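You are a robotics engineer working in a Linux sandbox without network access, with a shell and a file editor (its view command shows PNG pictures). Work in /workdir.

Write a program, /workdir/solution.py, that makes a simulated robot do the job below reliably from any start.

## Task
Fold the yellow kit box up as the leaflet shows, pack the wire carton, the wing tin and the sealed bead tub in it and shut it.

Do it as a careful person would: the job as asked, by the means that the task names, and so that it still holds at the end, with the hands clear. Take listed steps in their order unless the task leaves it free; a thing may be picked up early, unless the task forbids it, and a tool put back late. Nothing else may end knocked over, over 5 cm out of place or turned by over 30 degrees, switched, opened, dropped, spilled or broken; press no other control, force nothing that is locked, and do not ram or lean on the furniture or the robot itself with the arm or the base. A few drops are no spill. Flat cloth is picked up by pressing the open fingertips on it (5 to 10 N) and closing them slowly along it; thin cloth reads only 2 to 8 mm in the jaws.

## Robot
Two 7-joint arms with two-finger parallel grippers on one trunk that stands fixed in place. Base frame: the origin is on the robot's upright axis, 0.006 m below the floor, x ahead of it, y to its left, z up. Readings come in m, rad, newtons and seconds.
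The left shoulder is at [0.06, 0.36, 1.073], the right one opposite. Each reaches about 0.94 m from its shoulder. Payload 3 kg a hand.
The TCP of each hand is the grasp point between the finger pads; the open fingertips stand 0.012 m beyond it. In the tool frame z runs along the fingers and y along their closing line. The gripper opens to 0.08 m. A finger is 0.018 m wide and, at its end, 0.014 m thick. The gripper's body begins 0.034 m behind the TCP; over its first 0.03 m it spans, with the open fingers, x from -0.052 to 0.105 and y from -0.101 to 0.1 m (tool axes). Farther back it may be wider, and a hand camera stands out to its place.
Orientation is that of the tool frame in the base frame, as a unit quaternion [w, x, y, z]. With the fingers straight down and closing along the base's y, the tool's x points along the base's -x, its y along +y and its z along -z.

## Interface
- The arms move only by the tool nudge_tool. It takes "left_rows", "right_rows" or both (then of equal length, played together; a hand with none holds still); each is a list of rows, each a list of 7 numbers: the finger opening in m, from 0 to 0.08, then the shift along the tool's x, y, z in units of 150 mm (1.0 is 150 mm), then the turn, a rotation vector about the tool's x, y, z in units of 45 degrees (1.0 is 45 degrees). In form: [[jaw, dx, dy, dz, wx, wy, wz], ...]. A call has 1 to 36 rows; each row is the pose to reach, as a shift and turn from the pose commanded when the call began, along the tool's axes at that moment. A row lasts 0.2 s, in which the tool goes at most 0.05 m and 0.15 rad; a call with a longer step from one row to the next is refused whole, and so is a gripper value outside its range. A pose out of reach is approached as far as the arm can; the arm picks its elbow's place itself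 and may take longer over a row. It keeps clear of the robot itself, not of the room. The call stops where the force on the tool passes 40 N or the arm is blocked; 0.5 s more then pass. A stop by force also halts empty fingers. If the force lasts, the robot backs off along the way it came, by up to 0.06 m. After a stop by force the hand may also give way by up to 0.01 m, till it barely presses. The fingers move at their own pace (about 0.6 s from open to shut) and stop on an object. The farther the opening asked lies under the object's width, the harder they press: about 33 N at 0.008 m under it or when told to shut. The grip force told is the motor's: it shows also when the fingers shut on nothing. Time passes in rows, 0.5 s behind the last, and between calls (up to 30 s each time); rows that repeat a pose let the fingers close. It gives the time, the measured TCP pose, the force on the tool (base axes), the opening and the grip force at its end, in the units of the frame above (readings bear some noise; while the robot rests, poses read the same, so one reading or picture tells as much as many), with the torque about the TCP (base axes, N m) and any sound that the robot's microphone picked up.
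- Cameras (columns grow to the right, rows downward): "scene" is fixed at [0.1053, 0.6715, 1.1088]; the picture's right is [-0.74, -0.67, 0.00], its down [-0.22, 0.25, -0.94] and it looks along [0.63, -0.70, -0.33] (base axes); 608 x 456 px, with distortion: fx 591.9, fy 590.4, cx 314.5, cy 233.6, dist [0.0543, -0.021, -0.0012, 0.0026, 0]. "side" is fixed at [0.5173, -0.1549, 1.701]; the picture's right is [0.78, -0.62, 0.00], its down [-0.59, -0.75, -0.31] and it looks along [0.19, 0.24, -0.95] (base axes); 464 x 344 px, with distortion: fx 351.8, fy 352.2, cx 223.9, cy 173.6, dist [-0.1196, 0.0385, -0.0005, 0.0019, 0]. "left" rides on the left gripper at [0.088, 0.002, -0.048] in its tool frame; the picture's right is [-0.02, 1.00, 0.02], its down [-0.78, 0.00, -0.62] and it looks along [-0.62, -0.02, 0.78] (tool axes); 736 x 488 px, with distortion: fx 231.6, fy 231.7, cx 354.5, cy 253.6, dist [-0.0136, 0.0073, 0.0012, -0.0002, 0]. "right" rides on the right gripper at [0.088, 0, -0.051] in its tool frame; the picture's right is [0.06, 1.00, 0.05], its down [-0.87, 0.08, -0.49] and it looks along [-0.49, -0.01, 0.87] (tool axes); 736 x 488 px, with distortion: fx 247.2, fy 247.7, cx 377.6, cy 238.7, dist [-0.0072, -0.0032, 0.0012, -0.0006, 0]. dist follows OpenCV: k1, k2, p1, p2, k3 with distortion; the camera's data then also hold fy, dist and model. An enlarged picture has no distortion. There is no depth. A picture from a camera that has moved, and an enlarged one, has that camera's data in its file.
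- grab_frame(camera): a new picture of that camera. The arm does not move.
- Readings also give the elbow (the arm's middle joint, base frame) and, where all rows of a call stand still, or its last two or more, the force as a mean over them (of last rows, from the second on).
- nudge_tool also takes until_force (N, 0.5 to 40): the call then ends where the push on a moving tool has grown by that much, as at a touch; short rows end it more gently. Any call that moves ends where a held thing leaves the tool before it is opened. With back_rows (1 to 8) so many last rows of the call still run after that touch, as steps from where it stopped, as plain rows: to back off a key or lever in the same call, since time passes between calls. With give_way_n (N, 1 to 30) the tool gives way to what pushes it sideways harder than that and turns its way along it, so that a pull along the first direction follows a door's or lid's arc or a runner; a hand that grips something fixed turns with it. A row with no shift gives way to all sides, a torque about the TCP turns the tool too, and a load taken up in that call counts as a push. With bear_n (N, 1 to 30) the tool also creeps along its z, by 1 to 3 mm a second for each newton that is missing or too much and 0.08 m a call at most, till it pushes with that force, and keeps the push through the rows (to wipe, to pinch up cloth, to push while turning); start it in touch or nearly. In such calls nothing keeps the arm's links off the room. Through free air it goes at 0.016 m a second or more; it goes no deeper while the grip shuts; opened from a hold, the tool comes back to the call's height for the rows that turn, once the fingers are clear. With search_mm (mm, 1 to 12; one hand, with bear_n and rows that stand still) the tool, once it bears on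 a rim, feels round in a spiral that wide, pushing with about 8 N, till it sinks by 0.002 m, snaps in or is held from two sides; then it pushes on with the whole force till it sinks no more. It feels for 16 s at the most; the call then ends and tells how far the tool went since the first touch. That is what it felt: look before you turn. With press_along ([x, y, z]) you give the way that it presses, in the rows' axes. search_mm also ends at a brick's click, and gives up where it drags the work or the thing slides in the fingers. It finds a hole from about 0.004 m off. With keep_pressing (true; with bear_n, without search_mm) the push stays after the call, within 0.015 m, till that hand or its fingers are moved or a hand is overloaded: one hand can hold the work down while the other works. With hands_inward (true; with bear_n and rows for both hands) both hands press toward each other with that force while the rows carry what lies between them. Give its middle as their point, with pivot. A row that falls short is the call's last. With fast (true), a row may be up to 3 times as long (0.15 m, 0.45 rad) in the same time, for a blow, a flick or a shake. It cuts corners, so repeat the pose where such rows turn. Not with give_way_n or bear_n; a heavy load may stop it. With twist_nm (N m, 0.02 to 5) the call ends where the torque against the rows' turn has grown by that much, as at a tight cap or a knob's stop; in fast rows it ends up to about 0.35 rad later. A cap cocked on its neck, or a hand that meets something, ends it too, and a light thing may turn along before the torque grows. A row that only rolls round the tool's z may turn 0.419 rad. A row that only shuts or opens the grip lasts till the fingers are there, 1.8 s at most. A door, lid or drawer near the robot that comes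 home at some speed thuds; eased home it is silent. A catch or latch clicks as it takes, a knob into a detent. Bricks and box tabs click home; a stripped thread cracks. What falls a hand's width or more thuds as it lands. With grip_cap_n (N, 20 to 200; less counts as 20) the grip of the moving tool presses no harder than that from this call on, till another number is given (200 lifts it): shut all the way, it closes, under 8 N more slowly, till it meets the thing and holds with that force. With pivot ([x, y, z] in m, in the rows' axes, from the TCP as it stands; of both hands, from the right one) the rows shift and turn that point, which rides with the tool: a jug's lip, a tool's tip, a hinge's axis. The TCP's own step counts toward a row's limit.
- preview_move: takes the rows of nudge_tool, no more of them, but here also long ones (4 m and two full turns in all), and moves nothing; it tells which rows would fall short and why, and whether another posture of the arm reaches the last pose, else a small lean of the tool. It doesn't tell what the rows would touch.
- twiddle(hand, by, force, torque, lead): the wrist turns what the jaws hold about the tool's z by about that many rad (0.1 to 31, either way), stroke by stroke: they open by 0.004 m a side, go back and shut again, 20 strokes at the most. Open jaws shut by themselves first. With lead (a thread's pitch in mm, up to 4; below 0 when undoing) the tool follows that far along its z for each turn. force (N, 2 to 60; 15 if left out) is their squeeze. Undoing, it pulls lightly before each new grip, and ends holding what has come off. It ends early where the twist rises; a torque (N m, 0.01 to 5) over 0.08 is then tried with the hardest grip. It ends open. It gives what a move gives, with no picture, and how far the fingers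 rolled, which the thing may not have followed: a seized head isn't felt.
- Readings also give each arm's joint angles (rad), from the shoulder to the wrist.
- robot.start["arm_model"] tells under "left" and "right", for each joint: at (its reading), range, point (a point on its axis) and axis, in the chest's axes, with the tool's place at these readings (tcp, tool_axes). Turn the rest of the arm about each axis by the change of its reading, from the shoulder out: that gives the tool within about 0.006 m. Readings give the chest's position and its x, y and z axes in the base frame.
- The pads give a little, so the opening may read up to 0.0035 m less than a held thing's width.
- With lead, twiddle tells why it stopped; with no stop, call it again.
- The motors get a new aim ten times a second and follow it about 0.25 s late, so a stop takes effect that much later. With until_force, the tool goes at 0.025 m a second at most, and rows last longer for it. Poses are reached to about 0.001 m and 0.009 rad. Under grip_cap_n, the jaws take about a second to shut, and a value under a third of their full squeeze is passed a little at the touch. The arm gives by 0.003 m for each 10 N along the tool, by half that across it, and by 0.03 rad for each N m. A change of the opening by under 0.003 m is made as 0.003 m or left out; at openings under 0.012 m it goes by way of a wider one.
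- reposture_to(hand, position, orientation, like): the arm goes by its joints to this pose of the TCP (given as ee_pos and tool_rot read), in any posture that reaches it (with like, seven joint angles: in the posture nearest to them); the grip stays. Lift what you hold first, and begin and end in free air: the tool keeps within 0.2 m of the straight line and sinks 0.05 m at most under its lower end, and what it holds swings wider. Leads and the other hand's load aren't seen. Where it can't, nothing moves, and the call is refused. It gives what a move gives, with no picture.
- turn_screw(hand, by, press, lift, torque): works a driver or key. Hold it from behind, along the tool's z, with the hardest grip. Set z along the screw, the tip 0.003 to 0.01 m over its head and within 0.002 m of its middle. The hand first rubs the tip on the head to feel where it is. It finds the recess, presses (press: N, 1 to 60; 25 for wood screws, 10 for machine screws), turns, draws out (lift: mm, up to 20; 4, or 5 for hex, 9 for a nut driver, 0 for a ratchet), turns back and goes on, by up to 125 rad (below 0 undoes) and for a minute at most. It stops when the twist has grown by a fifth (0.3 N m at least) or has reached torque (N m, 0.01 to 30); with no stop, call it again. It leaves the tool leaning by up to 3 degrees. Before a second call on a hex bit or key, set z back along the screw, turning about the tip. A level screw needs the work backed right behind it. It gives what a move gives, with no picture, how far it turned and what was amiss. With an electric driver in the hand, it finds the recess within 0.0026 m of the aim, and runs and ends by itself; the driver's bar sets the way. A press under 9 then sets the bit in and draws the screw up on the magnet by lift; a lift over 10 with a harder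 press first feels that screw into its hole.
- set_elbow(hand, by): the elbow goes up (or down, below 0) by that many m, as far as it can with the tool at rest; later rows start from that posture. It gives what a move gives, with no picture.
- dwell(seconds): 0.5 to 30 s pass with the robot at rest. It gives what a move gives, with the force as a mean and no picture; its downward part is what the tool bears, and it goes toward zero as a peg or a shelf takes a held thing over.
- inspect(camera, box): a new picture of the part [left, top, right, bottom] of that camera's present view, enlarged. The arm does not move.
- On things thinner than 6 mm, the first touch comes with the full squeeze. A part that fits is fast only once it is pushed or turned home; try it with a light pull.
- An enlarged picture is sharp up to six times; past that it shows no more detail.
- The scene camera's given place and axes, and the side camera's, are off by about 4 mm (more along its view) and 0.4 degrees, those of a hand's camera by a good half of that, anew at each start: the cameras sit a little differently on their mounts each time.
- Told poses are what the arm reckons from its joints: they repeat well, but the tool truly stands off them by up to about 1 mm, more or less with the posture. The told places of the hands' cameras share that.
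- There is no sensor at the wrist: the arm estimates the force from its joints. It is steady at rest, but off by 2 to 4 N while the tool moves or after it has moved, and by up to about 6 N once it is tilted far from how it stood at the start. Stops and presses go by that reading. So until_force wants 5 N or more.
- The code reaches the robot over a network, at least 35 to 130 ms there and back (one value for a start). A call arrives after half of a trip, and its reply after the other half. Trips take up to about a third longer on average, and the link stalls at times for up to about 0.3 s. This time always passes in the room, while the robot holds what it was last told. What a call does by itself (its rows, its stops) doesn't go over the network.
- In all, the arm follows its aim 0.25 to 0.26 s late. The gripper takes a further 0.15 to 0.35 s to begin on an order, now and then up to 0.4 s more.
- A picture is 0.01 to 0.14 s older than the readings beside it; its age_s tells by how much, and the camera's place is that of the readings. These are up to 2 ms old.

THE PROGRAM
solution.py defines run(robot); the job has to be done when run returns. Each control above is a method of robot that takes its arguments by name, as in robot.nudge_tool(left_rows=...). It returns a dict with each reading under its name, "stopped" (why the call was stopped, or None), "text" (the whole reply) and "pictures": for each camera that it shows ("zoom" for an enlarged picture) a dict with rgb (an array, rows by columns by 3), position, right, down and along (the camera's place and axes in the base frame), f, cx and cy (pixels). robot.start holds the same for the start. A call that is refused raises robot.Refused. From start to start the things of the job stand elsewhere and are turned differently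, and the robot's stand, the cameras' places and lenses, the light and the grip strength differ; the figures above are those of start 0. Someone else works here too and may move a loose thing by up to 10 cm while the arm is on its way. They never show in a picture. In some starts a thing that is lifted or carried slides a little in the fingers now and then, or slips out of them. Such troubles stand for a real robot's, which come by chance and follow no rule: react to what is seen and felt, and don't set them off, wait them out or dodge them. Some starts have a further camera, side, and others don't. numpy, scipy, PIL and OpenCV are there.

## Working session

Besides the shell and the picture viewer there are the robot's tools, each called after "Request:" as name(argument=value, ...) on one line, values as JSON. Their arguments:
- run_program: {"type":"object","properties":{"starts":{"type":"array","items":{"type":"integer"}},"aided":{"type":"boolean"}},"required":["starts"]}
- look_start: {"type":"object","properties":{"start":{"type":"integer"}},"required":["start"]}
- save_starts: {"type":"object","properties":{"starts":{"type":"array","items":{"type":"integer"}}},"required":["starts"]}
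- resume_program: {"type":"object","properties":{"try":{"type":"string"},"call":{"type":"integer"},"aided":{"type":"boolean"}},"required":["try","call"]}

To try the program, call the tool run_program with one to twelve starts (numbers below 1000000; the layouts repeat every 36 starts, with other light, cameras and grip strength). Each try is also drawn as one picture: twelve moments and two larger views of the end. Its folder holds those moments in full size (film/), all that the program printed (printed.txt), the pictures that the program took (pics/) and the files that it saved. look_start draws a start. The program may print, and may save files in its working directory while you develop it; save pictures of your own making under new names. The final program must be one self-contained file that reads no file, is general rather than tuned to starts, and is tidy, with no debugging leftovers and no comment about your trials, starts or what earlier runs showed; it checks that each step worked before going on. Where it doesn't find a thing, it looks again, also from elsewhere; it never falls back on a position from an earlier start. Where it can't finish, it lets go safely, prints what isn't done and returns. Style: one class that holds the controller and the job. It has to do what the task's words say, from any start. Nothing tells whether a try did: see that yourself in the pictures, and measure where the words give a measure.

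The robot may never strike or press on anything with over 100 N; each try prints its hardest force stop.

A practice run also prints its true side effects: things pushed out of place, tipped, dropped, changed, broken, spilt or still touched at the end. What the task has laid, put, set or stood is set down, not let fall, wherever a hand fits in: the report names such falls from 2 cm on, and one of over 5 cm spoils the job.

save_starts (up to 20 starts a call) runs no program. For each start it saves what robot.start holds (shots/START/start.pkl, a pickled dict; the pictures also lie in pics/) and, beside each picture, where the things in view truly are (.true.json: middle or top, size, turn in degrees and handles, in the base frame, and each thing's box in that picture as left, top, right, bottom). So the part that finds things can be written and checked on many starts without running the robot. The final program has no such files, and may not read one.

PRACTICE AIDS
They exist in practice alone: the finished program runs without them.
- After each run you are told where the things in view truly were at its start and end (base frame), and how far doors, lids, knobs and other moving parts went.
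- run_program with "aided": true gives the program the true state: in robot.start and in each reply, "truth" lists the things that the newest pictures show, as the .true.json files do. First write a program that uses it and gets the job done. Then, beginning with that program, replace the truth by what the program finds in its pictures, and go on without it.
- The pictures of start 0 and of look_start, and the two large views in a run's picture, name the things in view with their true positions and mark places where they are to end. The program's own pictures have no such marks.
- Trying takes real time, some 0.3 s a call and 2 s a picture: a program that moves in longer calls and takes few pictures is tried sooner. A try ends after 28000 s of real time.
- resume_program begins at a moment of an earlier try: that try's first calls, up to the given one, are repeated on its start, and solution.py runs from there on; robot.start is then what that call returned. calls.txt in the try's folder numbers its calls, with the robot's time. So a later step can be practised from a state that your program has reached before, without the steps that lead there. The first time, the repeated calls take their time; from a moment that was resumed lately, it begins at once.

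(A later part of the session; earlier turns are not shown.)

Request:
run_program(starts=[20,21,22,23,24,25,26,27,28,29], aided=false)

```text
start 20: the program ran to its end; ended at 1269 s after 621 calls; force stops 0; side effects: none; picture: runs/087_start20/film.png
truly, at the start (base frame, m): yellow kit box middle [0.647, 0.256, 0.74], turned 35.0 degrees; wire carton middle [0.694, 0.042, 0.747], turned 101.0 degrees; yellow kit box inside top [0.646, 0.258, 0.742], turned 35.0 degrees; wing tin middle [0.818, 0.086, 0.747], turned -169.0 degrees; sealed bead tub middle [0.564, 0.011, 0.748], turned 125.0 degrees; yellow kit box lid middle [0.542, 0.407, 0.74], turned to -0.0 degrees (shut 90.0, open 0.0); round punch middle [0.593, -0.058, 0.767], turned -88.0 degrees; round punch middle [0.636, -0.057, 0.767], turned -88.0 degrees; yellow kit box back wall middle [0.593, 0.334, 0.74], turned to -0.0 degrees (shut 90.0, open 0.0); yellow kit box left lid wing middle [0.468, 0.359, 0.74], turned to 0.0 degrees (shut 90.0, open 0.0); yellow kit box lid flap middle [0.494, 0.476, 0.74], turned to 0.0 degrees (shut 90.0, open 0.0); round punch middle [0.68, -0.056, 0.767], turned -88.0 degrees; yellow kit box right lid wing middle [0.614, 0.46, 0.74], turned to 0.0 degrees (shut 90.0, open 0.0); yellow kit box left back ear middle [0.512, 0.277, 0.74], turned to 0.0 degrees (shut 90.0, open 0.0); yellow kit box right back ear middle [0.675, 0.39, 0.74], turned to 0.0 degrees (shut 90.0, open 0.0); round punch middle [0.724, -0.055, 0.767], turned -88.0 degrees
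truly, at the end (base frame, m): yellow kit box middle [0.619, 0.209, 0.74], turned 61.0 degrees; wire carton middle [0.6, 0.244, 0.75], turned -30.0 degrees; yellow kit box inside top [0.618, 0.21, 0.742], turned 61.0 degrees; wing tin middle [0.647, 0.222, 0.75], turned 150.0 degrees; sealed bead tub middle [0.611, 0.18, 0.751], turned 115.0 degrees; yellow kit box right back ear middle [0.584, 0.287, 0.763], turned to 89.4 degrees (shut 90.0, open 0.0); yellow kit box back wall middle [0.556, 0.244, 0.763], turned to 87.2 degrees (shut 90.0, open 0.0); yellow kit box right lid wing middle [0.65, 0.273, 0.767], turned to 94.8 degrees (shut 90.0, open 0.0); guide plate middle [0.601, -0.263, 0.745], turned -80.0 degrees; yellow kit box right side middle [0.657, 0.276, 0.763], turned to 89.2 degrees (shut 90.0, open 0.0); yellow kit box lid middle [0.613, 0.212, 0.784], turned to 93.4 degrees (shut 90.0, open 0.0); yellow kit box left back ear middle [0.534, 0.198, 0.763], turned to 89.4 degrees (shut 90.0, open 0.0); round punch middle [0.593, -0.058, 0.767], turned -88.0 degrees; round punch middle [0.636, -0.057, 0.767], turned -88.0 degrees; cutter die middle [0.721, -0.264, 0.764], turned -96.0 degrees; yellow kit box left lid wing middle [0.58, 0.148, 0.767], turned to 89.6 degrees (shut 90.0, open 0.0)
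truly, parts that move: yellow kit box lid turns from 90 (shut) to 0 (open) degrees: -0 at the start, -2.6 to 93.4 on the way, 93.4 at the end; yellow kit box back wall turns from 90 (shut) to 0 (open) degrees: -0 at the start, -0.7 to 90.7 on the way, 87.2 at the end; yellow kit box left lid wing turns from 90 (shut) to 0 (open) degrees: 0 at the start, -1.1 to 159 on the way, 89.6 at the end; yellow kit box lid flap turns from 90 (shut) to 0 (open) degrees: 0 at the start, -2.6 to 91.4 on the way, 86.2 at the end; yellow kit box right lid wing turns from 90 (shut) to 0 (open) degrees: 0 at the start, -0.2 to 161.4 on the way, 94.8 at the end; yellow kit box left back ear turns from 90 (shut) to 0 (open) degrees: 0 at the start, 0 to 157.2 on the way, 89.4 at the end; yellow kit box right back ear turns from 90 (shut) to 0 (open) degrees: 0 at the start, -0.5 to 159.1 on the way, 89.4 at the end; yellow kit box left side turns from 90 (shut) to 0 (open) degrees: 0 at the start, 0 to 120.1 on the way, 89.9 at the end

start 21: the program ran to its end; ended at 1337 s after 634 calls; force stops 0; side effects: none; picture: runs/087_start21/film.png
truly, at the start (base frame, m): yellow kit box middle [0.747, 0.197, 0.734], turned 0.0 degrees; wire carton middle [0.874, -0.13, 0.743], turned 179.0 degrees; yellow kit box inside top [0.747, 0.198, 0.736], turned 0.0 degrees; wing tin middle [0.633, -0.093, 0.741], turned 79.0 degrees; sealed bead tub middle [0.729, -0.126, 0.743], turned 32.0 degrees; round punch middle [0.656, -0.229, 0.761], turned -89.0 degrees; round punch middle [0.699, -0.229, 0.761], turned -89.0 degrees; round punch middle [0.741, -0.228, 0.761], turned -89.0 degrees; yellow kit box left side middle [0.647, 0.197, 0.734], turned to -0.0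 degrees (shut 90.0, open 0.0); yellow kit box left back ear middle [0.648, 0.291, 0.734], turned to 0.0 degrees (shut 90.0, open 0.0); round punch middle [0.784, -0.228, 0.761], turned -89.0 degrees; punch stand middle [0.763, -0.228, 0.74], turned -89.0 degrees; yellow kit box left front ear middle [0.647, 0.101, 0.734], turned to -0.0 degrees (shut 90.0, open 0.0); yellow kit box left lid wing middle [0.659, 0.383, 0.734], turned to 0.0 degrees (shut 90.0, open 0.0); yellow kit box back wall middle [0.747, 0.291, 0.734], turned to -0.0 degrees (shut 90.0, open 0.0); round punch middle [0.826, -0.227, 0.761], turned -89.0 degrees
truly, at the end (base frame, m): yellow kit box middle [0.654, 0.044, 0.734], turned 61.0 degrees; wire carton middle [0.633, 0.079, 0.746], turned 150.0 degrees; yellow kit box inside top [0.652, 0.045, 0.736], turned 61.0 degrees; wing tin middle [0.687, 0.045, 0.744], turned 61.0 degrees; sealed bead tub middle [0.645, 0.013, 0.746], turned 36.0 degrees; round punch middle [0.656, -0.229, 0.761], turned -89.0 degrees; guide plate middle [0.65, -0.387, 0.74], turned -84.0 degrees; yellow kit box right back ear middle [0.619, 0.122, 0.757], turned to 89.4 degrees (shut 90.0, open 0.0); round punch middle [0.699, -0.229, 0.761], turned -89.0 degrees; yellow kit box back wall middle [0.59, 0.079, 0.757], turned to 87.2 degrees (shut 90.0, open 0.0); round punch middle [0.741, -0.228, 0.761], turned -89.0 degrees; yellow kit box right lid wing middle [0.684, 0.107, 0.762], turned to 96.3 degrees (shut 90.0, open 0.0); yellow kit box right side middle [0.691, 0.111, 0.757], turned to 89.2 degrees (shut 90.0, open 0.0); cutter die middle [0.737, -0.402, 0.758], turned -86.0 degrees; yellow kit box lid middle [0.648, 0.047, 0.779], turned to 93.4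 degrees (shut 90.0, open 0.0); yellow kit box left back ear middle [0.569, 0.033, 0.757], turned to 89.4 degrees (shut 90.0, open 0.0)
truly, parts that move: yellow kit box left side turns from 90 (shut) to 0 (open) degrees: -0 at the start, -0 to 119.5 on the way, 90.3 at the end; yellow kit box left back ear turns from 90 (shut) to 0 (open) degrees: 0 at the start, 0 to 155.7 on the way, 89.4 at the end; yellow kit box left front ear turns from 90 (shut) to 0 (open) degrees: -0 at the start, -0 to 145.3 on the way, 89.6 at the end; yellow kit box left lid wing turns from 90 (shut) to 0 (open) degrees: 0 at the start, -0.8 to 161.3 on the way, 95.8 at the end; yellow kit box back wall turns from 90 (shut) to 0 (open) degrees: -0 at the start, -1.3 to 90.6 on the way, 87.2 at the end; yellow kit box right side turns from 90 (shut) to 0 (open) degrees: -0 at the start, -0 to 134.4 on the way, 89.2 at the end; yellow kit box right back ear turns from 90 (shut) to 0 (open) degrees: 0 at the start, -0.1 to 159 on the way, 89.4 at the end; yellow kit box front wall turns from 90 (shut) to 0 (open) degrees: -0 at the start, -0.1 to 91.2 on the way, 89.4 at the end

start 22: the program ran to its end; ended at 1267 s after 596 calls; force stops 0; side effects: none; picture: runs/087_start22/film.png
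truly, at the start (base frame, m): yellow kit box middle [0.687, 0.16, 0.75], turned 26.0 degrees; wire carton middle [0.744, -0.146, 0.757], turned -175.0 degrees; yellow kit box inside top [0.686, 0.161, 0.752], turned 26.0 degrees; wing tin middle [0.619, -0.157, 0.757], turned 131.0 degrees; sealed bead tub middle [0.826, -0.065, 0.759], turned -20.0 degrees; round punch middle [0.644, -0.259, 0.778], turned -72.0 degrees; round punch middle [0.687, -0.245, 0.778], turned -72.0 degrees; round punch middle [0.731, -0.231, 0.778], turned -72.0 degrees; round punch middle [0.774, -0.216, 0.778], turned -72.0 degrees; punch stand middle [0.752, -0.223, 0.757], turned -72.0 degrees; round punch middle [0.817, -0.202, 0.778], turned -72.0 degrees; yellow kit box left back ear middle [0.557, 0.201, 0.75], turned to 0.0 degrees (shut 90.0, open 0.0); yellow kit box back wall middle [0.646, 0.245, 0.75], turned to -0.0 degrees (shut 90.0, open 0.0); yellow kit box left lid wing middle [0.526, 0.289, 0.75], turned to 0.0 degrees (shut 90.0, open 0.0); yellow kit box lid middle [0.608, 0.325, 0.75], turned to -0.0 degrees (shut 90.0, open 0.0); guide plate middle [0.671, -0.459, 0.756], turned -95.0 degrees
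truly, at the end (base frame, m): yellow kit box middle [0.617, 0.045, 0.75], turned 61.0 degrees; wire carton middle [0.599, 0.078, 0.76], turned -119.0 degrees; yellow kit box inside top [0.615, 0.045, 0.752], turned 61.0 degrees; wing tin middle [0.647, 0.059, 0.76], turned -29.0 degrees; sealed bead tub middle [0.61, 0.021, 0.762], turned 14.0 degrees; round punch middle [0.644, -0.259, 0.778], turned -72.0 degrees; yellow kit box right back ear middle [0.582, 0.123, 0.773], turned to 89.4 degrees (shut 90.0, open 0.0); round punch middle [0.687, -0.245, 0.778], turned -72.0 degrees; yellow kit box back wall middle [0.553, 0.08, 0.773], turned to 87.3 degrees (shut 90.0, open 0.0); yellow kit box right lid wing middle [0.647, 0.109, 0.777], turned to 94.6 degrees (shut 90.0, open 0.0); yellow kit box right side middle [0.654, 0.112, 0.773], turned to 89.3 degrees (shut 90.0, open 0.0); round punch middle [0.731, -0.231, 0.778], turned -72.0 degrees; guide plate middle [0.671, -0.459, 0.756], turned -95.0 degrees; yellow kit box lid middle [0.611, 0.048, 0.794], turned to 93.8 degrees (shut 90.0, open 0.0); yellow kit box left back ear middle [0.533, 0.033, 0.772], turned to 89.4 degrees (shut 90.0, open 0.0); round punch middle [0.774, -0.216, 0.778], turned -72.0 degrees
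truly, parts that move: yellow kit box left back ear turns from 90 (shut) to 0 (open) degrees: 0 at the start, 0 to 155.8 on the way, 89.4 at the end; yellow kit box back wall turns from 90 (shut) to 0 (open) degrees: -0 at the start, -1.6 to 90.7 on the way, 87.3 at the end; yellow kit box left lid wing turns from 90 (shut) to 0 (open) degrees: 0 at the start, -1.4 to 159.3 on the way, 94.7 at the end; yellow kit box lid turns from 90 (shut) to 0 (open) degrees: -0 at the start, -2.4 to 93.8 on the way, 93.8 at the end; yellow kit box left side turns from 90 (shut) to 0 (open) degrees: -0 at the start, -0 to 120 on the way, 90.8 at the end; yellow kit box right side turns from 90 (shut) to 0 (open) degrees: -0 at the start, -0 to 134.9 on the way, 89.3 at the end; yellow kit box right back ear turns from 90 (shut) to 0 (open) degrees: 0 at the start, -0.6 to 160.6 on the way, 89.4 at the end; yellow kit box front wall turns from 90 (shut) to 0 (open) degrees: -0 at the start, -0.1 to 91.1 on the way, 89.4 at the end

start 23: the program ran to its end; ended at 1216 s after 599 calls; force stops 0; side effects: none; picture: runs/087_start23/film.png
truly, at the start (base frame, m): yellow kit box middle [0.654, 0.136, 0.738], turned 21.0 degrees; wire carton middle [0.658, -0.082, 0.746], turned -34.0 degrees; yellow kit box inside top [0.653, 0.137, 0.739], turned 21.0 degrees; wing tin middle [0.778, -0.056, 0.744], turned 113.0 degrees; sealed bead tub middle [0.537, -0.113, 0.746], turned -127.0 degrees; round punch middle [0.636, -0.216, 0.769], turned -88.0 degrees; round punch middle [0.587, -0.217, 0.769], turned -88.0 degrees; round punch middle [0.686, -0.214, 0.769], turned -88.0 degrees; round punch middle [0.537, -0.219, 0.769], turned -88.0 degrees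; round punch middle [0.735, -0.212, 0.769], turned -88.0 degrees; punch stand middle [0.661, -0.215, 0.745], turned -88.0 degrees; yellow kit box left back ear middle [0.528, 0.187, 0.738], turned to 0.0 degrees (shut 90.0, open 0.0); yellow kit box left lid wing middle [0.503, 0.277, 0.738], turned to 0.0 degrees (shut 90.0, open 0.0); round punch middle [0.785, -0.211, 0.769], turned -88.0 degrees; yellow kit box back wall middle [0.62, 0.224, 0.738], turned to -0.0 degrees (shut 90.0, open 0.0); yellow kit box left side middle [0.562, 0.1, 0.738], turned to 0.0 degrees (shut 90.0, open 0.0)
truly, at the end (base frame, m): yellow kit box middle [0.617, 0.065, 0.738], turned 60.0 degrees; wire carton middle [0.599, 0.093, 0.749], turned 58.0 degrees; yellow kit box inside top [0.615, 0.066, 0.739], turned 60.0 degrees; wing tin middle [0.65, 0.065, 0.747], turned -122.0 degrees; sealed bead tub middle [0.61, 0.036, 0.75], turned -127.0 degrees; round punch middle [0.537, -0.219, 0.769], turned -88.0 degrees; round punch middle [0.587, -0.217, 0.769], turned -88.0 degrees; round punch middle [0.636, -0.216, 0.769], turned -88.0 degrees; guide plate middle [0.546, -0.399, 0.743], turned -81.0 degrees; yellow kit box right back ear middle [0.583, 0.144, 0.76], turned to 89.5 degrees (shut 90.0, open 0.0); round punch middle [0.686, -0.214, 0.769], turned -88.0 degrees; punch stand middle [0.661, -0.215, 0.745], turned -88.0 degrees; yellow kit box back wall middle [0.554, 0.101, 0.76], turned to 87.3 degrees (shut 90.0, open 0.0); yellow kit box right lid wing middle [0.648, 0.128, 0.764], turned to 97.0 degrees (shut 90.0, open 0.0); cutter die middle [0.68, -0.403, 0.761], turned -82.0 degrees; yellow kit box right side middle [0.655, 0.131, 0.76], turned to 89.4 degrees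 (shut 90.0, open 0.0)
truly, parts that move: yellow kit box left back ear turns from 90 (shut) to 0 (open) degrees: 0 at the start, 0 to 158.9 on the way, 89.4 at the end; yellow kit box left lid wing turns from 90 (shut) to 0 (open) degrees: 0 at the start, -0.8 to 159.5 on the way, 94.8 at the end; yellow kit box back wall turns from 90 (shut) to 0 (open) degrees: -0 at the start, -1.4 to 90.8 on the way, 87.3 at the end; yellow kit box left side turns from 90 (shut) to 0 (open) degrees: 0 at the start, 0 to 119.7 on the way, 89.6 at the end; yellow kit box right side turns from 90 (shut) to 0 (open) degrees: -0 at the start, -0 to 134.5 on the way, 89.4 at the end; yellow kit box right back ear turns from 90 (shut) to 0 (open) degrees: 0 at the start, 0 to 162.9 on the way, 89.5 at the end; yellow kit box front wall turns from 90 (shut) to 0 (open) degrees: -0 at the start, -0.6 to 91.1 on the way, 89.4 at the end; yellow kit box lid turns from 90 (shut) to 0 (open) degrees: -0 at the start, -2.4 to 94.1 on the way, 94.1 at the end

start 24: the program ran to its end; ended at 1232 s after 614 calls; force stops 0; side effects: none; picture: runs/087_start24/film.png
truly, at the start (base frame, m): yellow kit box middle [0.668, 0.161, 0.749], turned -18.0 degrees; wire carton middle [0.803, -0.106, 0.756], turned 175.0 degrees; yellow kit box inside top [0.669, 0.163, 0.75], turned -18.0 degrees; wing tin middle [0.723, -0.058, 0.756], turned 152.0 degrees; sealed bead tub middle [0.641, -0.052, 0.757], turned 1.0 degrees; round punch middle [0.567, -0.232, 0.78], turned -84.0 degrees; yellow kit box left side middle [0.574, 0.192, 0.749], turned to -0.0 degrees (shut 90.0, open 0.0); round punch middle [0.616, -0.227, 0.78], turned -84.0 degrees; yellow kit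 box left back ear middle [0.603, 0.281, 0.749], turned to 0.0 degrees (shut 90.0, open 0.0); yellow kit box left front ear middle [0.544, 0.1, 0.749], turned to -0.0 degrees (shut 90.0, open 0.0); round punch middle [0.666, -0.222, 0.78], turned -84.0 degrees; yellow kit box left lid wing middle [0.642, 0.366, 0.749], turned to 0.0 degrees (shut 90.0, open 0.0); yellow kit box back wall middle [0.698, 0.251, 0.749], turned to -0.0 degrees (shut 90.0, open 0.0); round punch middle [0.715, -0.216, 0.78], turned -84.0 degrees; punch stand middle [0.69, -0.219, 0.756], turned -84.0 degrees; yellow kit box front wall middle [0.639, 0.071, 0.749], turned to -0.0 degrees (shut 90.0, open 0.0)
truly, at the end (base frame, m): yellow kit box middle [0.617, 0.064, 0.749], turned 61.0 degrees; wire carton middle [0.597, 0.095, 0.759], turned -120.0 degrees; yellow kit box inside top [0.615, 0.065, 0.75], turned 61.0 degrees; wing tin middle [0.647, 0.076, 0.759], turned 150.0 degrees; sealed bead tub middle [0.609, 0.036, 0.76], turned 3.0 degrees; round punch middle [0.567, -0.232, 0.78], turned -84.0 degrees; round punch middle [0.616, -0.227, 0.78], turned -84.0 degrees; guide plate middle [0.568, -0.397, 0.755], turned -103.0 degrees; yellow kit box right back ear middle [0.581, 0.142, 0.772], turned to 89.5 degrees (shut 90.0, open 0.0); round punch middle [0.666, -0.222, 0.78], turned -84.0 degrees; yellow kit box back wall middle [0.553, 0.099, 0.772], turned to 87.3 degrees (shut 90.0, open 0.0); yellow kit box right lid wing middle [0.647, 0.128, 0.776], turned to 95.6 degrees (shut 90.0, open 0.0); round punch middle [0.715, -0.216, 0.78], turned -84.0 degrees; yellow kit box right side middle [0.654, 0.132, 0.772], turned to 89.3 degrees (shut 90.0, open 0.0); punch stand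 middle [0.69, -0.219, 0.756], turned -84.0 degrees; cutter die middle [0.714, -0.382, 0.771], turned -101.0 degrees
truly, parts that move: yellow kit box left side turns from 90 (shut) to 0 (open) degrees: -0 at the start, -0 to 119.7 on the way, 91 at the end; yellow kit box left back ear turns from 90 (shut) to 0 (open) degrees: 0 at the start, 0 to 156.3 on the way, 89.4 at the end; yellow kit box left front ear turns from 90 (shut) to 0 (open) degrees: -0 at the start, -0 to 145.7 on the way, 89.6 at the end; yellow kit box left lid wing turns from 90 (shut) to 0 (open) degrees: 0 at the start, -1.7 to 161.9 on the way, 96.2 at the end; yellow kit box back wall turns from 90 (shut) to 0 (open) degrees: -0 at the start, -1.6 to 90.7 on the way, 87.3 at the end; yellow kit box front wall turns from 90 (shut) to 0 (open) degrees: -0 at the start, -0.1 to 91.2 on the way, 89.4 at the end; yellow kit box right side turns from 90 (shut) to 0 (open) degrees: -0 at the start, -0 to 134.3 on the way, 89.3 at the end; yellow kit box right back ear turns from 90 (shut) to 0 (open) degrees: 0 at the start, 0 to 160.1 on the way, 89.5 at the end

start 25: the program ran to its end; ended at 1195 s after 567 calls; force stops 0; side effects: none; picture: runs/087_start25/film.png
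truly, at the start (base frame, m): yellow kit box middle [0.682, 0.119, 0.748], turned 18.0 degrees; wire carton middle [0.679, -0.151, 0.755], turned -79.0 degrees; yellow kit box inside top [0.682, 0.121, 0.749], turned 18.0 degrees; wing tin middle [0.605, -0.179, 0.754], turned -175.0 degrees; sealed bead tub middle [0.831, -0.128, 0.757], turned -50.0 degrees; yellow kit box left back ear middle [0.559, 0.177, 0.748], turned to 0.0 degrees (shut 90.0, open 0.0); yellow kit box left lid wing middle [0.539, 0.268, 0.748], turned to 0.0 degrees (shut 90.0, open 0.0); yellow kit box left side middle [0.588, 0.088, 0.748], turned to -0.0 degrees (shut 90.0, open 0.0); yellow kit box back wall middle [0.652, 0.209, 0.748], turned to -0.0 degrees (shut 90.0, open 0.0); yellow kit box lid middle [0.624, 0.293, 0.748], turned to 0.0 degrees (shut 90.0, open 0.0); round punch middle [0.594, -0.291, 0.777], turned -76.0 degrees; round punch middle [0.64, -0.279, 0.777], turned -76.0 degrees; round punch middle [0.685, -0.267, 0.777], turned -76.0 degrees; yellow kit box lid flap middle [0.597, 0.373, 0.748], turned to 0.0 degrees (shut 90.0, open 0.0); round punch middle [0.731, -0.256, 0.777], turned -76.0 degrees; yellow kit box left front ear middle [0.619, -0.004, 0.748], turned to -0.0 degrees (shut 90.0, open 0.0)
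truly, at the end (base frame, m): yellow kit box middle [0.616, 0.026, 0.748], turned 61.0 degrees; wire carton middle [0.598, 0.059, 0.758], turned 149.0 degrees; yellow kit box inside top [0.615, 0.027, 0.749], turned 61.0 degrees; wing tin middle [0.65, 0.03, 0.757], turned 61.0 degrees; sealed bead tub middle [0.608, -0.001, 0.76], turned -18.0 degrees; round punch middle [0.594, -0.291, 0.777], turned -76.0 degrees; round punch middle [0.64, -0.279, 0.777], turned -76.0 degrees; round punch middle [0.685, -0.267, 0.777], turned -76.0 degrees; yellow kit box right back ear middle [0.582, 0.104, 0.77], turned to 89.5 degrees (shut 90.0, open 0.0); guide plate middle [0.608, -0.471, 0.754], turned -78.0 degrees; round punch middle [0.731, -0.256, 0.777], turned -76.0 degrees; yellow kit box back wall middle [0.553, 0.061, 0.77], turned to 87.2 degrees (shut 90.0, open 0.0); yellow kit box right lid wing middle [0.647, 0.09, 0.775], turned to 94.0 degrees (shut 90.0, open 0.0); punch stand middle [0.708, -0.261, 0.754], turned -76.0 degrees; yellow kit box right side middle [0.654, 0.093, 0.77], turned to 89.2 degrees (shut 90.0, open 0.0); cutter die middle [0.711, -0.443, 0.77], turned -92.0 degrees
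truly, parts that move: yellow kit box left back ear turns from 90 (shut) to 0 (open) degrees: 0 at the start, 0 to 155.5 on the way, 89.4 at the end; yellow kit box left lid wing turns from 90 (shut) to 0 (open) degrees: 0 at the start, -0.6 to 160 on the way, 95 at the end; yellow kit box left side turns from 90 (shut) to 0 (open) degrees: -0 at the start, -0 to 119.7 on the way, 90 at the end; yellow kit box back wall turns from 90 (shut) to 0 (open) degrees: -0 at the start, -1.3 to 90.6 on the way, 87.2 at the end; yellow kit box lid turns from 90 (shut) to 0 (open) degrees: 0 at the start, -2.4 to 93.2 on the way, 93.2 at the end; yellow kit box lid flap turns from 90 (shut) to 0 (open) degrees: 0 at the start, -2.5 to 91.4 on the way, 86.3 at the end; yellow kit box left front ear turns from 90 (shut) to 0 (open) degrees: -0 at the start, -0 to 145.7 on the way, 89.6 at the end; yellow kit box right side turns from 90 (shut) to 0 (open) degrees: -0 at the start, -0 to 134.4 on the way, 89.2 at the end

start 26: the program ran to its end; ended at 1630 s after 816 calls; force stops 3, the hardest at 45 N; side effects: none; picture: runs/087_start26/film.png
truly, at the start (base frame, m): yellow kit box middle [0.731, 0.209, 0.748], turned 3.0 degrees; wire carton middle [0.688, -0.078, 0.755], turned 152.0 degrees; yellow kit box inside top [0.731, 0.211, 0.749], turned 3.0 degrees; wing tin middle [0.587, -0.03, 0.755], turned 94.0 degrees; sealed bead tub middle [0.844, -0.078, 0.755], turned -48.0 degrees; round punch middle [0.654, -0.151, 0.775], turned -93.0 degrees; guide plate middle [0.647, -0.336, 0.753], turned -91.0 degrees; round punch middle [0.61, -0.149, 0.775], turned -93.0 degrees; round punch middle [0.698, -0.154, 0.775], turned -93.0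 degrees; cutter die middle [0.736, -0.324, 0.772], turned -92.0 degrees; round punch middle [0.743, -0.156, 0.775], turned -93.0 degrees; punch stand middle [0.72, -0.155, 0.754], turned -93.0 degrees; round punch middle [0.787, -0.158, 0.775], turned -93.0 degrees; can strip middle [0.823, -0.328, 0.759], turned -87.0 degrees; round punch middle [0.831, -0.16, 0.775], turned -93.0 degrees; strip rest middle [0.823, -0.328, 0.752], turned -87.0 degrees
truly, at the end (base frame, m): yellow kit box middle [0.626, 0.12, 0.748], turned 59.0 degrees; wire carton middle [0.614, 0.154, 0.758], turned -126.0 degrees; yellow kit box inside top [0.625, 0.121, 0.749], turned 59.0 degrees; wing tin middle [0.656, 0.134, 0.758], turned 62.0 degrees; sealed bead tub middle [0.613, 0.1, 0.758], turned -71.0 degrees; yellow kit box right back ear middle [0.596, 0.199, 0.77], turned to 94.7 degrees (shut 90.0, open 0.0); round punch middle [0.61, -0.149, 0.775], turned -93.0 degrees; yellow kit box back wall middle [0.564, 0.158, 0.77], turned to 88.7 degrees (shut 90.0, open 0.0); round punch middle [0.654, -0.151, 0.775], turned -93.0 degrees; guide plate middle [0.647, -0.336, 0.753], turned -91.0 degrees; yellow kit box right lid wing middle [0.66, 0.182, 0.776], turned to 95.6 degrees (shut 90.0, open 0.0); yellow kit box right side middle [0.666, 0.186, 0.77], turned to 89.1 degrees (shut 90.0, open 0.0); yellow kit box lid middle [0.621, 0.123, 0.793], turned to 91.3 degrees (shut 90.0, open 0.0); round punch middle [0.698, -0.154, 0.775], turned -93.0 degrees; yellow kit box left back ear middle [0.542, 0.111, 0.77], turned to 91.6 degrees (shut 90.0, open 0.0); cutter die middle [0.736, -0.324, 0.772], turned -92.0 degrees
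truly, parts that move: yellow kit box left side turns from 90 (shut) to 0 (open) degrees: -0 at the start, -0 to 119.6 on the way, 89 at the end; yellow kit box left back ear turns from 90 (shut) to 0 (open) degrees: 0 at the start, 0 to 155.4 on the way, 91.6 at the end; yellow kit box left front ear turns from 90 (shut) to 0 (open) degrees: -0 at the start, -0 to 146.1 on the way, 89.6 at the end; yellow kit box back wall turns from 90 (shut) to 0 (open) degrees: -0 at the start, -1.3 to 91 on the way, 88.7 at the end; yellow kit box right side turns from 90 (shut) to 0 (open) degrees: -0 at the start, -0 to 134.4 on the way, 89.1 at the end; yellow kit box right back ear turns from 90 (shut) to 0 (open) degrees: 0 at the start, 0 to 159.7 on the way, 94.7 at the end; yellow kit box front wall turns from 90 (shut) to 0 (open) degrees: -0 at the start, -0.1 to 91.2 on the way, 89.4 at the end; yellow kit box lid turns from 90 (shut) to 0 (open) degrees: 0 at the start, -2.6 to 91.3 on the way, 91.3 at the end
Not done: shut the lid, and all after it (stopped in row 8 (left hand): the force on the tool passed its limit at 43 N (the readings are from after the stop); the commanded pose is now the measured one).

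start 27: the program ran to its end; ended at 1177 s after 578 calls; force stops 0; side effects: none; picture: runs/087_start27/film.png
truly, at the start (base frame, m): yellow kit box middle [0.68, 0.085, 0.736], turned -1.0 degrees; wire carton middle [0.802, -0.17, 0.744], turned -59.0 degrees; yellow kit box inside top [0.68, 0.087, 0.738], turned -1.0 degrees; wing tin middle [0.737, -0.168, 0.743], turned -73.0 degrees; sealed bead tub middle [0.553, -0.159, 0.745], turned 22.0 degrees; round punch middle [0.636, -0.253, 0.763], turned -89.0 degrees; round punch middle [0.678, -0.253, 0.763], turned -89.0 degrees; round punch middle [0.721, -0.252, 0.763], turned -89.0 degrees; round punch middle [0.763, -0.252, 0.763], turned -89.0 degrees; punch stand middle [0.742, -0.252, 0.742], turned -89.0 degrees; guide plate middle [0.656, -0.419, 0.742], turned -108.0 degrees; round punch middle [0.806, -0.251, 0.763], turned -89.0 degrees; yellow kit box left lid wing middle [0.593, 0.272, 0.736], turned to 0.0 degrees (shut 90.0, open 0.0); yellow kit box left back ear middle [0.582, 0.18, 0.736], turned to 0.0 degrees (shut 90.0, open 0.0); round punch middle [0.849, -0.251, 0.763], turned -89.0 degrees; cutter die middle [0.753, -0.456, 0.76], turned -97.0 degrees
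truly, at the end (base frame, m): yellow kit box middle [0.623, 0.02, 0.736], turned 61.0 degrees; wire carton middle [0.604, 0.052, 0.747], turned 60.0 degrees; yellow kit box inside top [0.621, 0.021, 0.738], turned 61.0 degrees; wing tin middle [0.653, 0.034, 0.746], turned 151.0 degrees; sealed bead tub middle [0.616, -0.005, 0.748], turned 26.0 degrees; round punch middle [0.636, -0.253, 0.763], turned -89.0 degrees; round punch middle [0.678, -0.253, 0.763], turned -89.0 degrees; yellow kit box right back ear middle [0.588, 0.099, 0.759], turned to 89.4 degrees (shut 90.0, open 0.0); guide plate middle [0.656, -0.419, 0.742], turned -108.0 degrees; round punch middle [0.721, -0.252, 0.763], turned -89.0 degrees; yellow kit box back wall middle [0.559, 0.056, 0.759], turned to 87.3 degrees (shut 90.0, open 0.0); yellow kit box right lid wing middle [0.653, 0.084, 0.763], turned to 96.1 degrees (shut 90.0, open 0.0); yellow kit box right side middle [0.66, 0.087, 0.759], turned to 89.3 degrees (shut 90.0, open 0.0); round punch middle [0.763, -0.252, 0.763], turned -89.0 degrees; punch stand middle [0.742, -0.252, 0.742], turned -89.0 degrees; yellow kit box lid middle [0.617, 0.024, 0.78], turned to 93.8 degrees (shut 90.0, open 0.0)
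truly, parts that move: yellow kit box left lid wing turns from 90 (shut) to 0 (open) degrees: 0 at the start, -0.7 to 157.5 on the way, 93.6 at the end; yellow kit box left back ear turns from 90 (shut) to 0 (open) degrees: 0 at the start, 0 to 157.3 on the way, 89.4 at the end; yellow kit box lid turns from 90 (shut) to 0 (open) degrees: 0 at the start, -2.7 to 93.8 on the way, 93.8 at the end; yellow kit box back wall turns from 90 (shut) to 0 (open) degrees: -0 at the start, -1.5 to 90.7 on the way, 87.3 at the end; yellow kit box left side turns from 90 (shut) to 0 (open) degrees: -0 at the start, -0 to 119.8 on the way, 90.7 at the end; yellow kit box right side turns from 90 (shut) to 0 (open) degrees: -0 at the start, -0 to 135 on the way, 89.3 at the end; yellow kit box right back ear turns from 90 (shut) to 0 (open) degrees: 0 at the start, -0.8 to 161.4 on the way, 89.4 at the end; yellow kit box front wall turns from 90 (shut) to 0 (open) degrees: -0 at the start, -0 to 91 on the way, 89.4 at the end

start 28: the program ran to its end; ended at 1305 s after 635 calls; force stops 0; side effects: none; picture: runs/087_start28/film.png
truly, at the start (base frame, m): yellow kit box middle [0.697, 0.12, 0.749], turned 31.0 degrees; wire carton middle [0.579, -0.126, 0.757], turned 96.0 degrees; yellow kit box inside top [0.696, 0.122, 0.751], turned 31.0 degrees; wing tin middle [0.771, -0.07, 0.757], turned 95.0 degrees; sealed bead tub middle [0.674, -0.064, 0.759], turned 91.0 degrees; round punch middle [0.616, -0.225, 0.777], turned -98.0 degrees; round punch middle [0.661, -0.231, 0.777], turned -98.0 degrees; round punch middle [0.705, -0.237, 0.777], turned -98.0 degrees; round punch middle [0.749, -0.243, 0.777], turned -98.0 degrees; yellow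 kit box left front ear middle [0.662, -0.014, 0.749], turned to -0.0 degrees (shut 90.0, open 0.0); yellow kit box left lid wing middle [0.526, 0.235, 0.749], turned to 0.0 degrees (shut 90.0, open 0.0); punch stand middle [0.727, -0.24, 0.756], turned -98.0 degrees; yellow kit box left back ear middle [0.564, 0.15, 0.749], turned to 0.0 degrees (shut 90.0, open 0.0); yellow kit box lid middle [0.604, 0.278, 0.749], turned to 0.0 degrees (shut 90.0, open 0.0); round punch middle [0.793, -0.249, 0.777], turned -98.0 degrees; yellow kit box left side middle [0.612, 0.069, 0.749], turned to -0.0 degrees (shut 90.0, open 0.0)
truly, at the end (base frame, m): yellow kit box middle [0.621, 0.039, 0.749], turned 61.0 degrees; yellow kit box inside top [0.619, 0.039, 0.751], turned 61.0 degrees; wing tin middle [0.654, 0.041, 0.76], turned 60.0 degrees; sealed bead tub middle [0.612, 0.012, 0.762], turned 125.0 degrees; round punch middle [0.616, -0.225, 0.777], turned -98.0 degrees; round punch middle [0.661, -0.231, 0.777], turned -98.0 degrees; yellow kit box right back ear middle [0.586, 0.117, 0.772], turned to 89.5 degrees (shut 90.0, open 0.0); guide plate middle [0.606, -0.431, 0.755], turned -79.0 degrees; round punch middle [0.705, -0.237, 0.777], turned -98.0 degrees; yellow kit box back wall middle [0.557, 0.074, 0.772], turned to 87.2 degrees (shut 90.0, open 0.0); yellow kit box right lid wing middle [0.651, 0.103, 0.777], turned to 95.4 degrees (shut 90.0, open 0.0); yellow kit box right side middle [0.658, 0.106, 0.772], turned to 89.2 degrees (shut 90.0, open 0.0); round punch middle [0.749, -0.243, 0.777], turned -98.0 degrees; punch stand middle [0.727, -0.24, 0.756], turned -98.0 degrees; yellow kit box lid middle [0.615, 0.042, 0.794], turned to 93.3 degrees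 (shut 90.0, open 0.0); yellow kit box left back ear middle [0.536, 0.027, 0.772], turned to 89.4 degrees (shut 90.0, open 0.0)
truly, parts that move: yellow kit box left front ear turns from 90 (shut) to 0 (open) degrees: -0 at the start, -0 to 144.9 on the way, 89.6 at the end; yellow kit box left lid wing turns from 90 (shut) to 0 (open) degrees: 0 at the start, -1.2 to 160.3 on the way, 95.2 at the end; yellow kit box left back ear turns from 90 (shut) to 0 (open) degrees: 0 at the start, 0 to 156.7 on the way, 89.4 at the end; yellow kit box lid turns from 90 (shut) to 0 (open) degrees: 0 at the start, -2.6 to 93.3 on the way, 93.3 at the end; yellow kit box left side turns from 90 (shut) to 0 (open) degrees: -0 at the start, -0 to 119.5 on the way, 89.9 at the end; yellow kit box back wall turns from 90 (shut) to 0 (open) degrees: -0 at the start, -0.8 to 90.7 on the way, 87.2 at the end; yellow kit box right side turns from 90 (shut) to 0 (open) degrees: -0 at the start, -0 to 132.8 on the way, 89.2 at the end; yellow kit box right back ear turns from 90 (shut) to 0 (open) degrees: 0 at the start, 0 to 161.7 on the way, 89.5 at the end

start 29: the program ran to its end; ended at 1214 s after 643 calls; force stops 0; side effects: sealed bead tub was let fall 5 cm into its place; picture: runs/087_start29/film.png
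truly, at the start (base frame, m): yellow kit box middle [0.7, 0.217, 0.746], turned 25.0 degrees; wire carton middle [0.655, -0.063, 0.753], turned -158.0 degrees; yellow kit box inside top [0.699, 0.218, 0.747], turned 25.0 degrees; wing tin middle [0.864, 0.025, 0.753], turned -157.0 degrees; sealed bead tub middle [0.858, -0.059, 0.755], turned -18.0 degrees; round punch middle [0.65, -0.146, 0.774], turned -87.0 degrees; round punch middle [0.696, -0.144, 0.774], turned -87.0 degrees; round punch middle [0.743, -0.142, 0.774], turned -87.0 degrees; round punch middle [0.789, -0.139, 0.774], turned -87.0 degrees; punch stand middle [0.766, -0.141, 0.752], turned -87.0 degrees; round punch middle [0.836, -0.137, 0.774], turned -87.0 degrees; yellow kit box left back ear middle [0.57, 0.26, 0.746], turned to 0.0 degrees (shut 90.0, open 0.0); yellow kit box left lid wing middle [0.54, 0.348, 0.746], turned to 0.0 degrees (shut 90.0, open 0.0); guide plate middle [0.674, -0.335, 0.752], turned -93.0 degrees; yellow kit box back wall middle [0.66, 0.302, 0.746], turned to -0.0 degrees (shut 90.0, open 0.0); yellow kit box lid middle [0.622, 0.383, 0.746], turned to -0.0 degrees (shut 90.0, open 0.0)
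truly, at the end (base frame, m): yellow kit box middle [0.654, 0.126, 0.746], turned 66.0 degrees; wire carton middle [0.628, 0.162, 0.756], turned 65.0 degrees; yellow kit box inside top [0.653, 0.127, 0.747], turned 66.0 degrees; wing tin middle [0.673, 0.083, 0.756], turned 167.0 degrees; sealed bead tub middle [0.838, -0.027, 0.764], turned -62.0 degrees; yellow kit box right lid wing middle [0.537, 0.275, 0.808], turned to 0.1 degrees (shut 90.0, open 0.0); yellow kit box lid flap middle [0.449, 0.218, 0.86], turned to 45.7 degrees (shut 90.0, open 0.0); yellow kit box lid middle [0.503, 0.193, 0.806], turned to -1.6 degrees (shut 90.0, open 0.0); round punch middle [0.65, -0.146, 0.774], turned -87.0 degrees; guide plate middle [0.674, -0.335, 0.752], turned -93.0 degrees; yellow kit box right back ear middle [0.615, 0.2, 0.769], turned to 94.2 degrees (shut 90.0, open 0.0); round punch middle [0.696, -0.144, 0.774], turned -87.0 degrees; yellow kit box back wall middle [0.572, 0.163, 0.758], turned to 34.0 degrees (shut 90.0, open 0.0); yellow kit box left lid wing middle [0.465, 0.113, 0.808], turned to 0.1 degrees (shut 90.0, open 0.0); round punch middle [0.743, -0.142, 0.774], turned -87.0 degrees; yellow kit box right side middle [0.686, 0.196, 0.768], turned to 88.9 degrees (shut 90.0, open 0.0)
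truly, parts that move: yellow kit box left back ear turns from 90 (shut) to 0 (open) degrees: 0 at the start, 0 to 156.2 on the way, 92.2 at the end; yellow kit box left lid wing turns from 90 (shut) to 0 (open) degrees: 0 at the start, 0 to 0.1 on the way, 0.1 at the end; yellow kit box back wall turns from 90 (shut) to 0 (open) degrees: -0 at the start, -1.4 to 39.5 on the way, 34 at the end; yellow kit box lid turns from 90 (shut) to 0 (open) degrees: -0 at the start, -2.3 to 11.6 on the way, -1.6 at the end; yellow kit box left side turns from 90 (shut) to 0 (open) degrees: 0 at the start, 0 to 120.4 on the way, 91.7 at the end; yellow kit box right side turns from 90 (shut) to 0 (open) degrees: -0 at the start, -0 to 134.7 on the way, 88.9 at the end; yellow kit box right back ear turns from 90 (shut) to 0 (open) degrees: 0 at the start, -0.5 to 159.6 on the way, 94.2 at the end; yellow kit box front wall turns from 90 (shut) to 0 (open) degrees: -0 at the start, -0.1 to 91.1 on the way, 89.4 at the end
Not done: pack the bead tub, and all after it (not found: bead tub).
```

```bash
cd /workdir; ls runs/087_start26 runs/087_start26/film; ls runs/087_start26/pics | tail -60 | tr '\n' ' '; tail -230 runs/087_start26/calls.txt | cut -c1-130 | head -20
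```

```text
runs/087_start26:
calls.txt
film
film.png
pics
printed.txt
solution.py

runs/087_start26/film:
00_0s.png
01_46s.png
02_96s.png
03_145s.png
04_241s.png
05_353s.png
06_569s.png
07_787s.png
08_972s.png
09_1135s.png
10_1398s.png
11_1630s.png
559_right.json 559_right.png 574_left.json 574_left.png 577_left.json 577_left.png 625_left.json 625_left.png 628_left.json 628_left.png 641_left.json 641_left.png 644_left.json 644_left.png 667_left.json 667_left.png 670_left.json 670_left.png 673_left.json 673_left.png 676_left.json 676_left.png 690_left.json 690_left.png 693_left.json 693_left.png 706_left.json 706_left.png 709_left.json 709_left.png 732_left.json 732_left.png 735_left.json 735_left.png 748_left.json 748_left.png 751_left.json 751_left.png 765_left.json 765_left.png 768_left.json 768_left.png 781_left.json 781_left.png 784_left.json 784_left.png 807_left.json 807_left.png 810_left.json 810_left.png 823_left.json 823_left.png 826_left.json 826_left.png 865_left.json 865_left.png 868_left.json 868_left.png 872_left.json 872_left.png 587 1168.7 s reposture_to
588 1169.5 s nudge_tool
589 1169.6 s grab_frame
590 1174.8 s reposture_to
591 1176.4 s nudge_tool
592 1180.0 s reposture_to
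593 1181.6 s nudge_tool
594 1184.1 s nudge_tool
595 1185.5 s nudge_tool
596 1188.4 s reposture_to
597 1190.1 s nudge_tool
598 1196.9 s nudge_tool
599 1198.1 s nudge_tool
600 1200.2 s nudge_tool
601 1201.5 s nudge_tool
602 1202.5 s nudge_tool
603 1203.7 s nudge_tool
604 1204.6 s nudge_tool
605 1205.8 s nudge_tool
606 1209.1 s reposture_to
```

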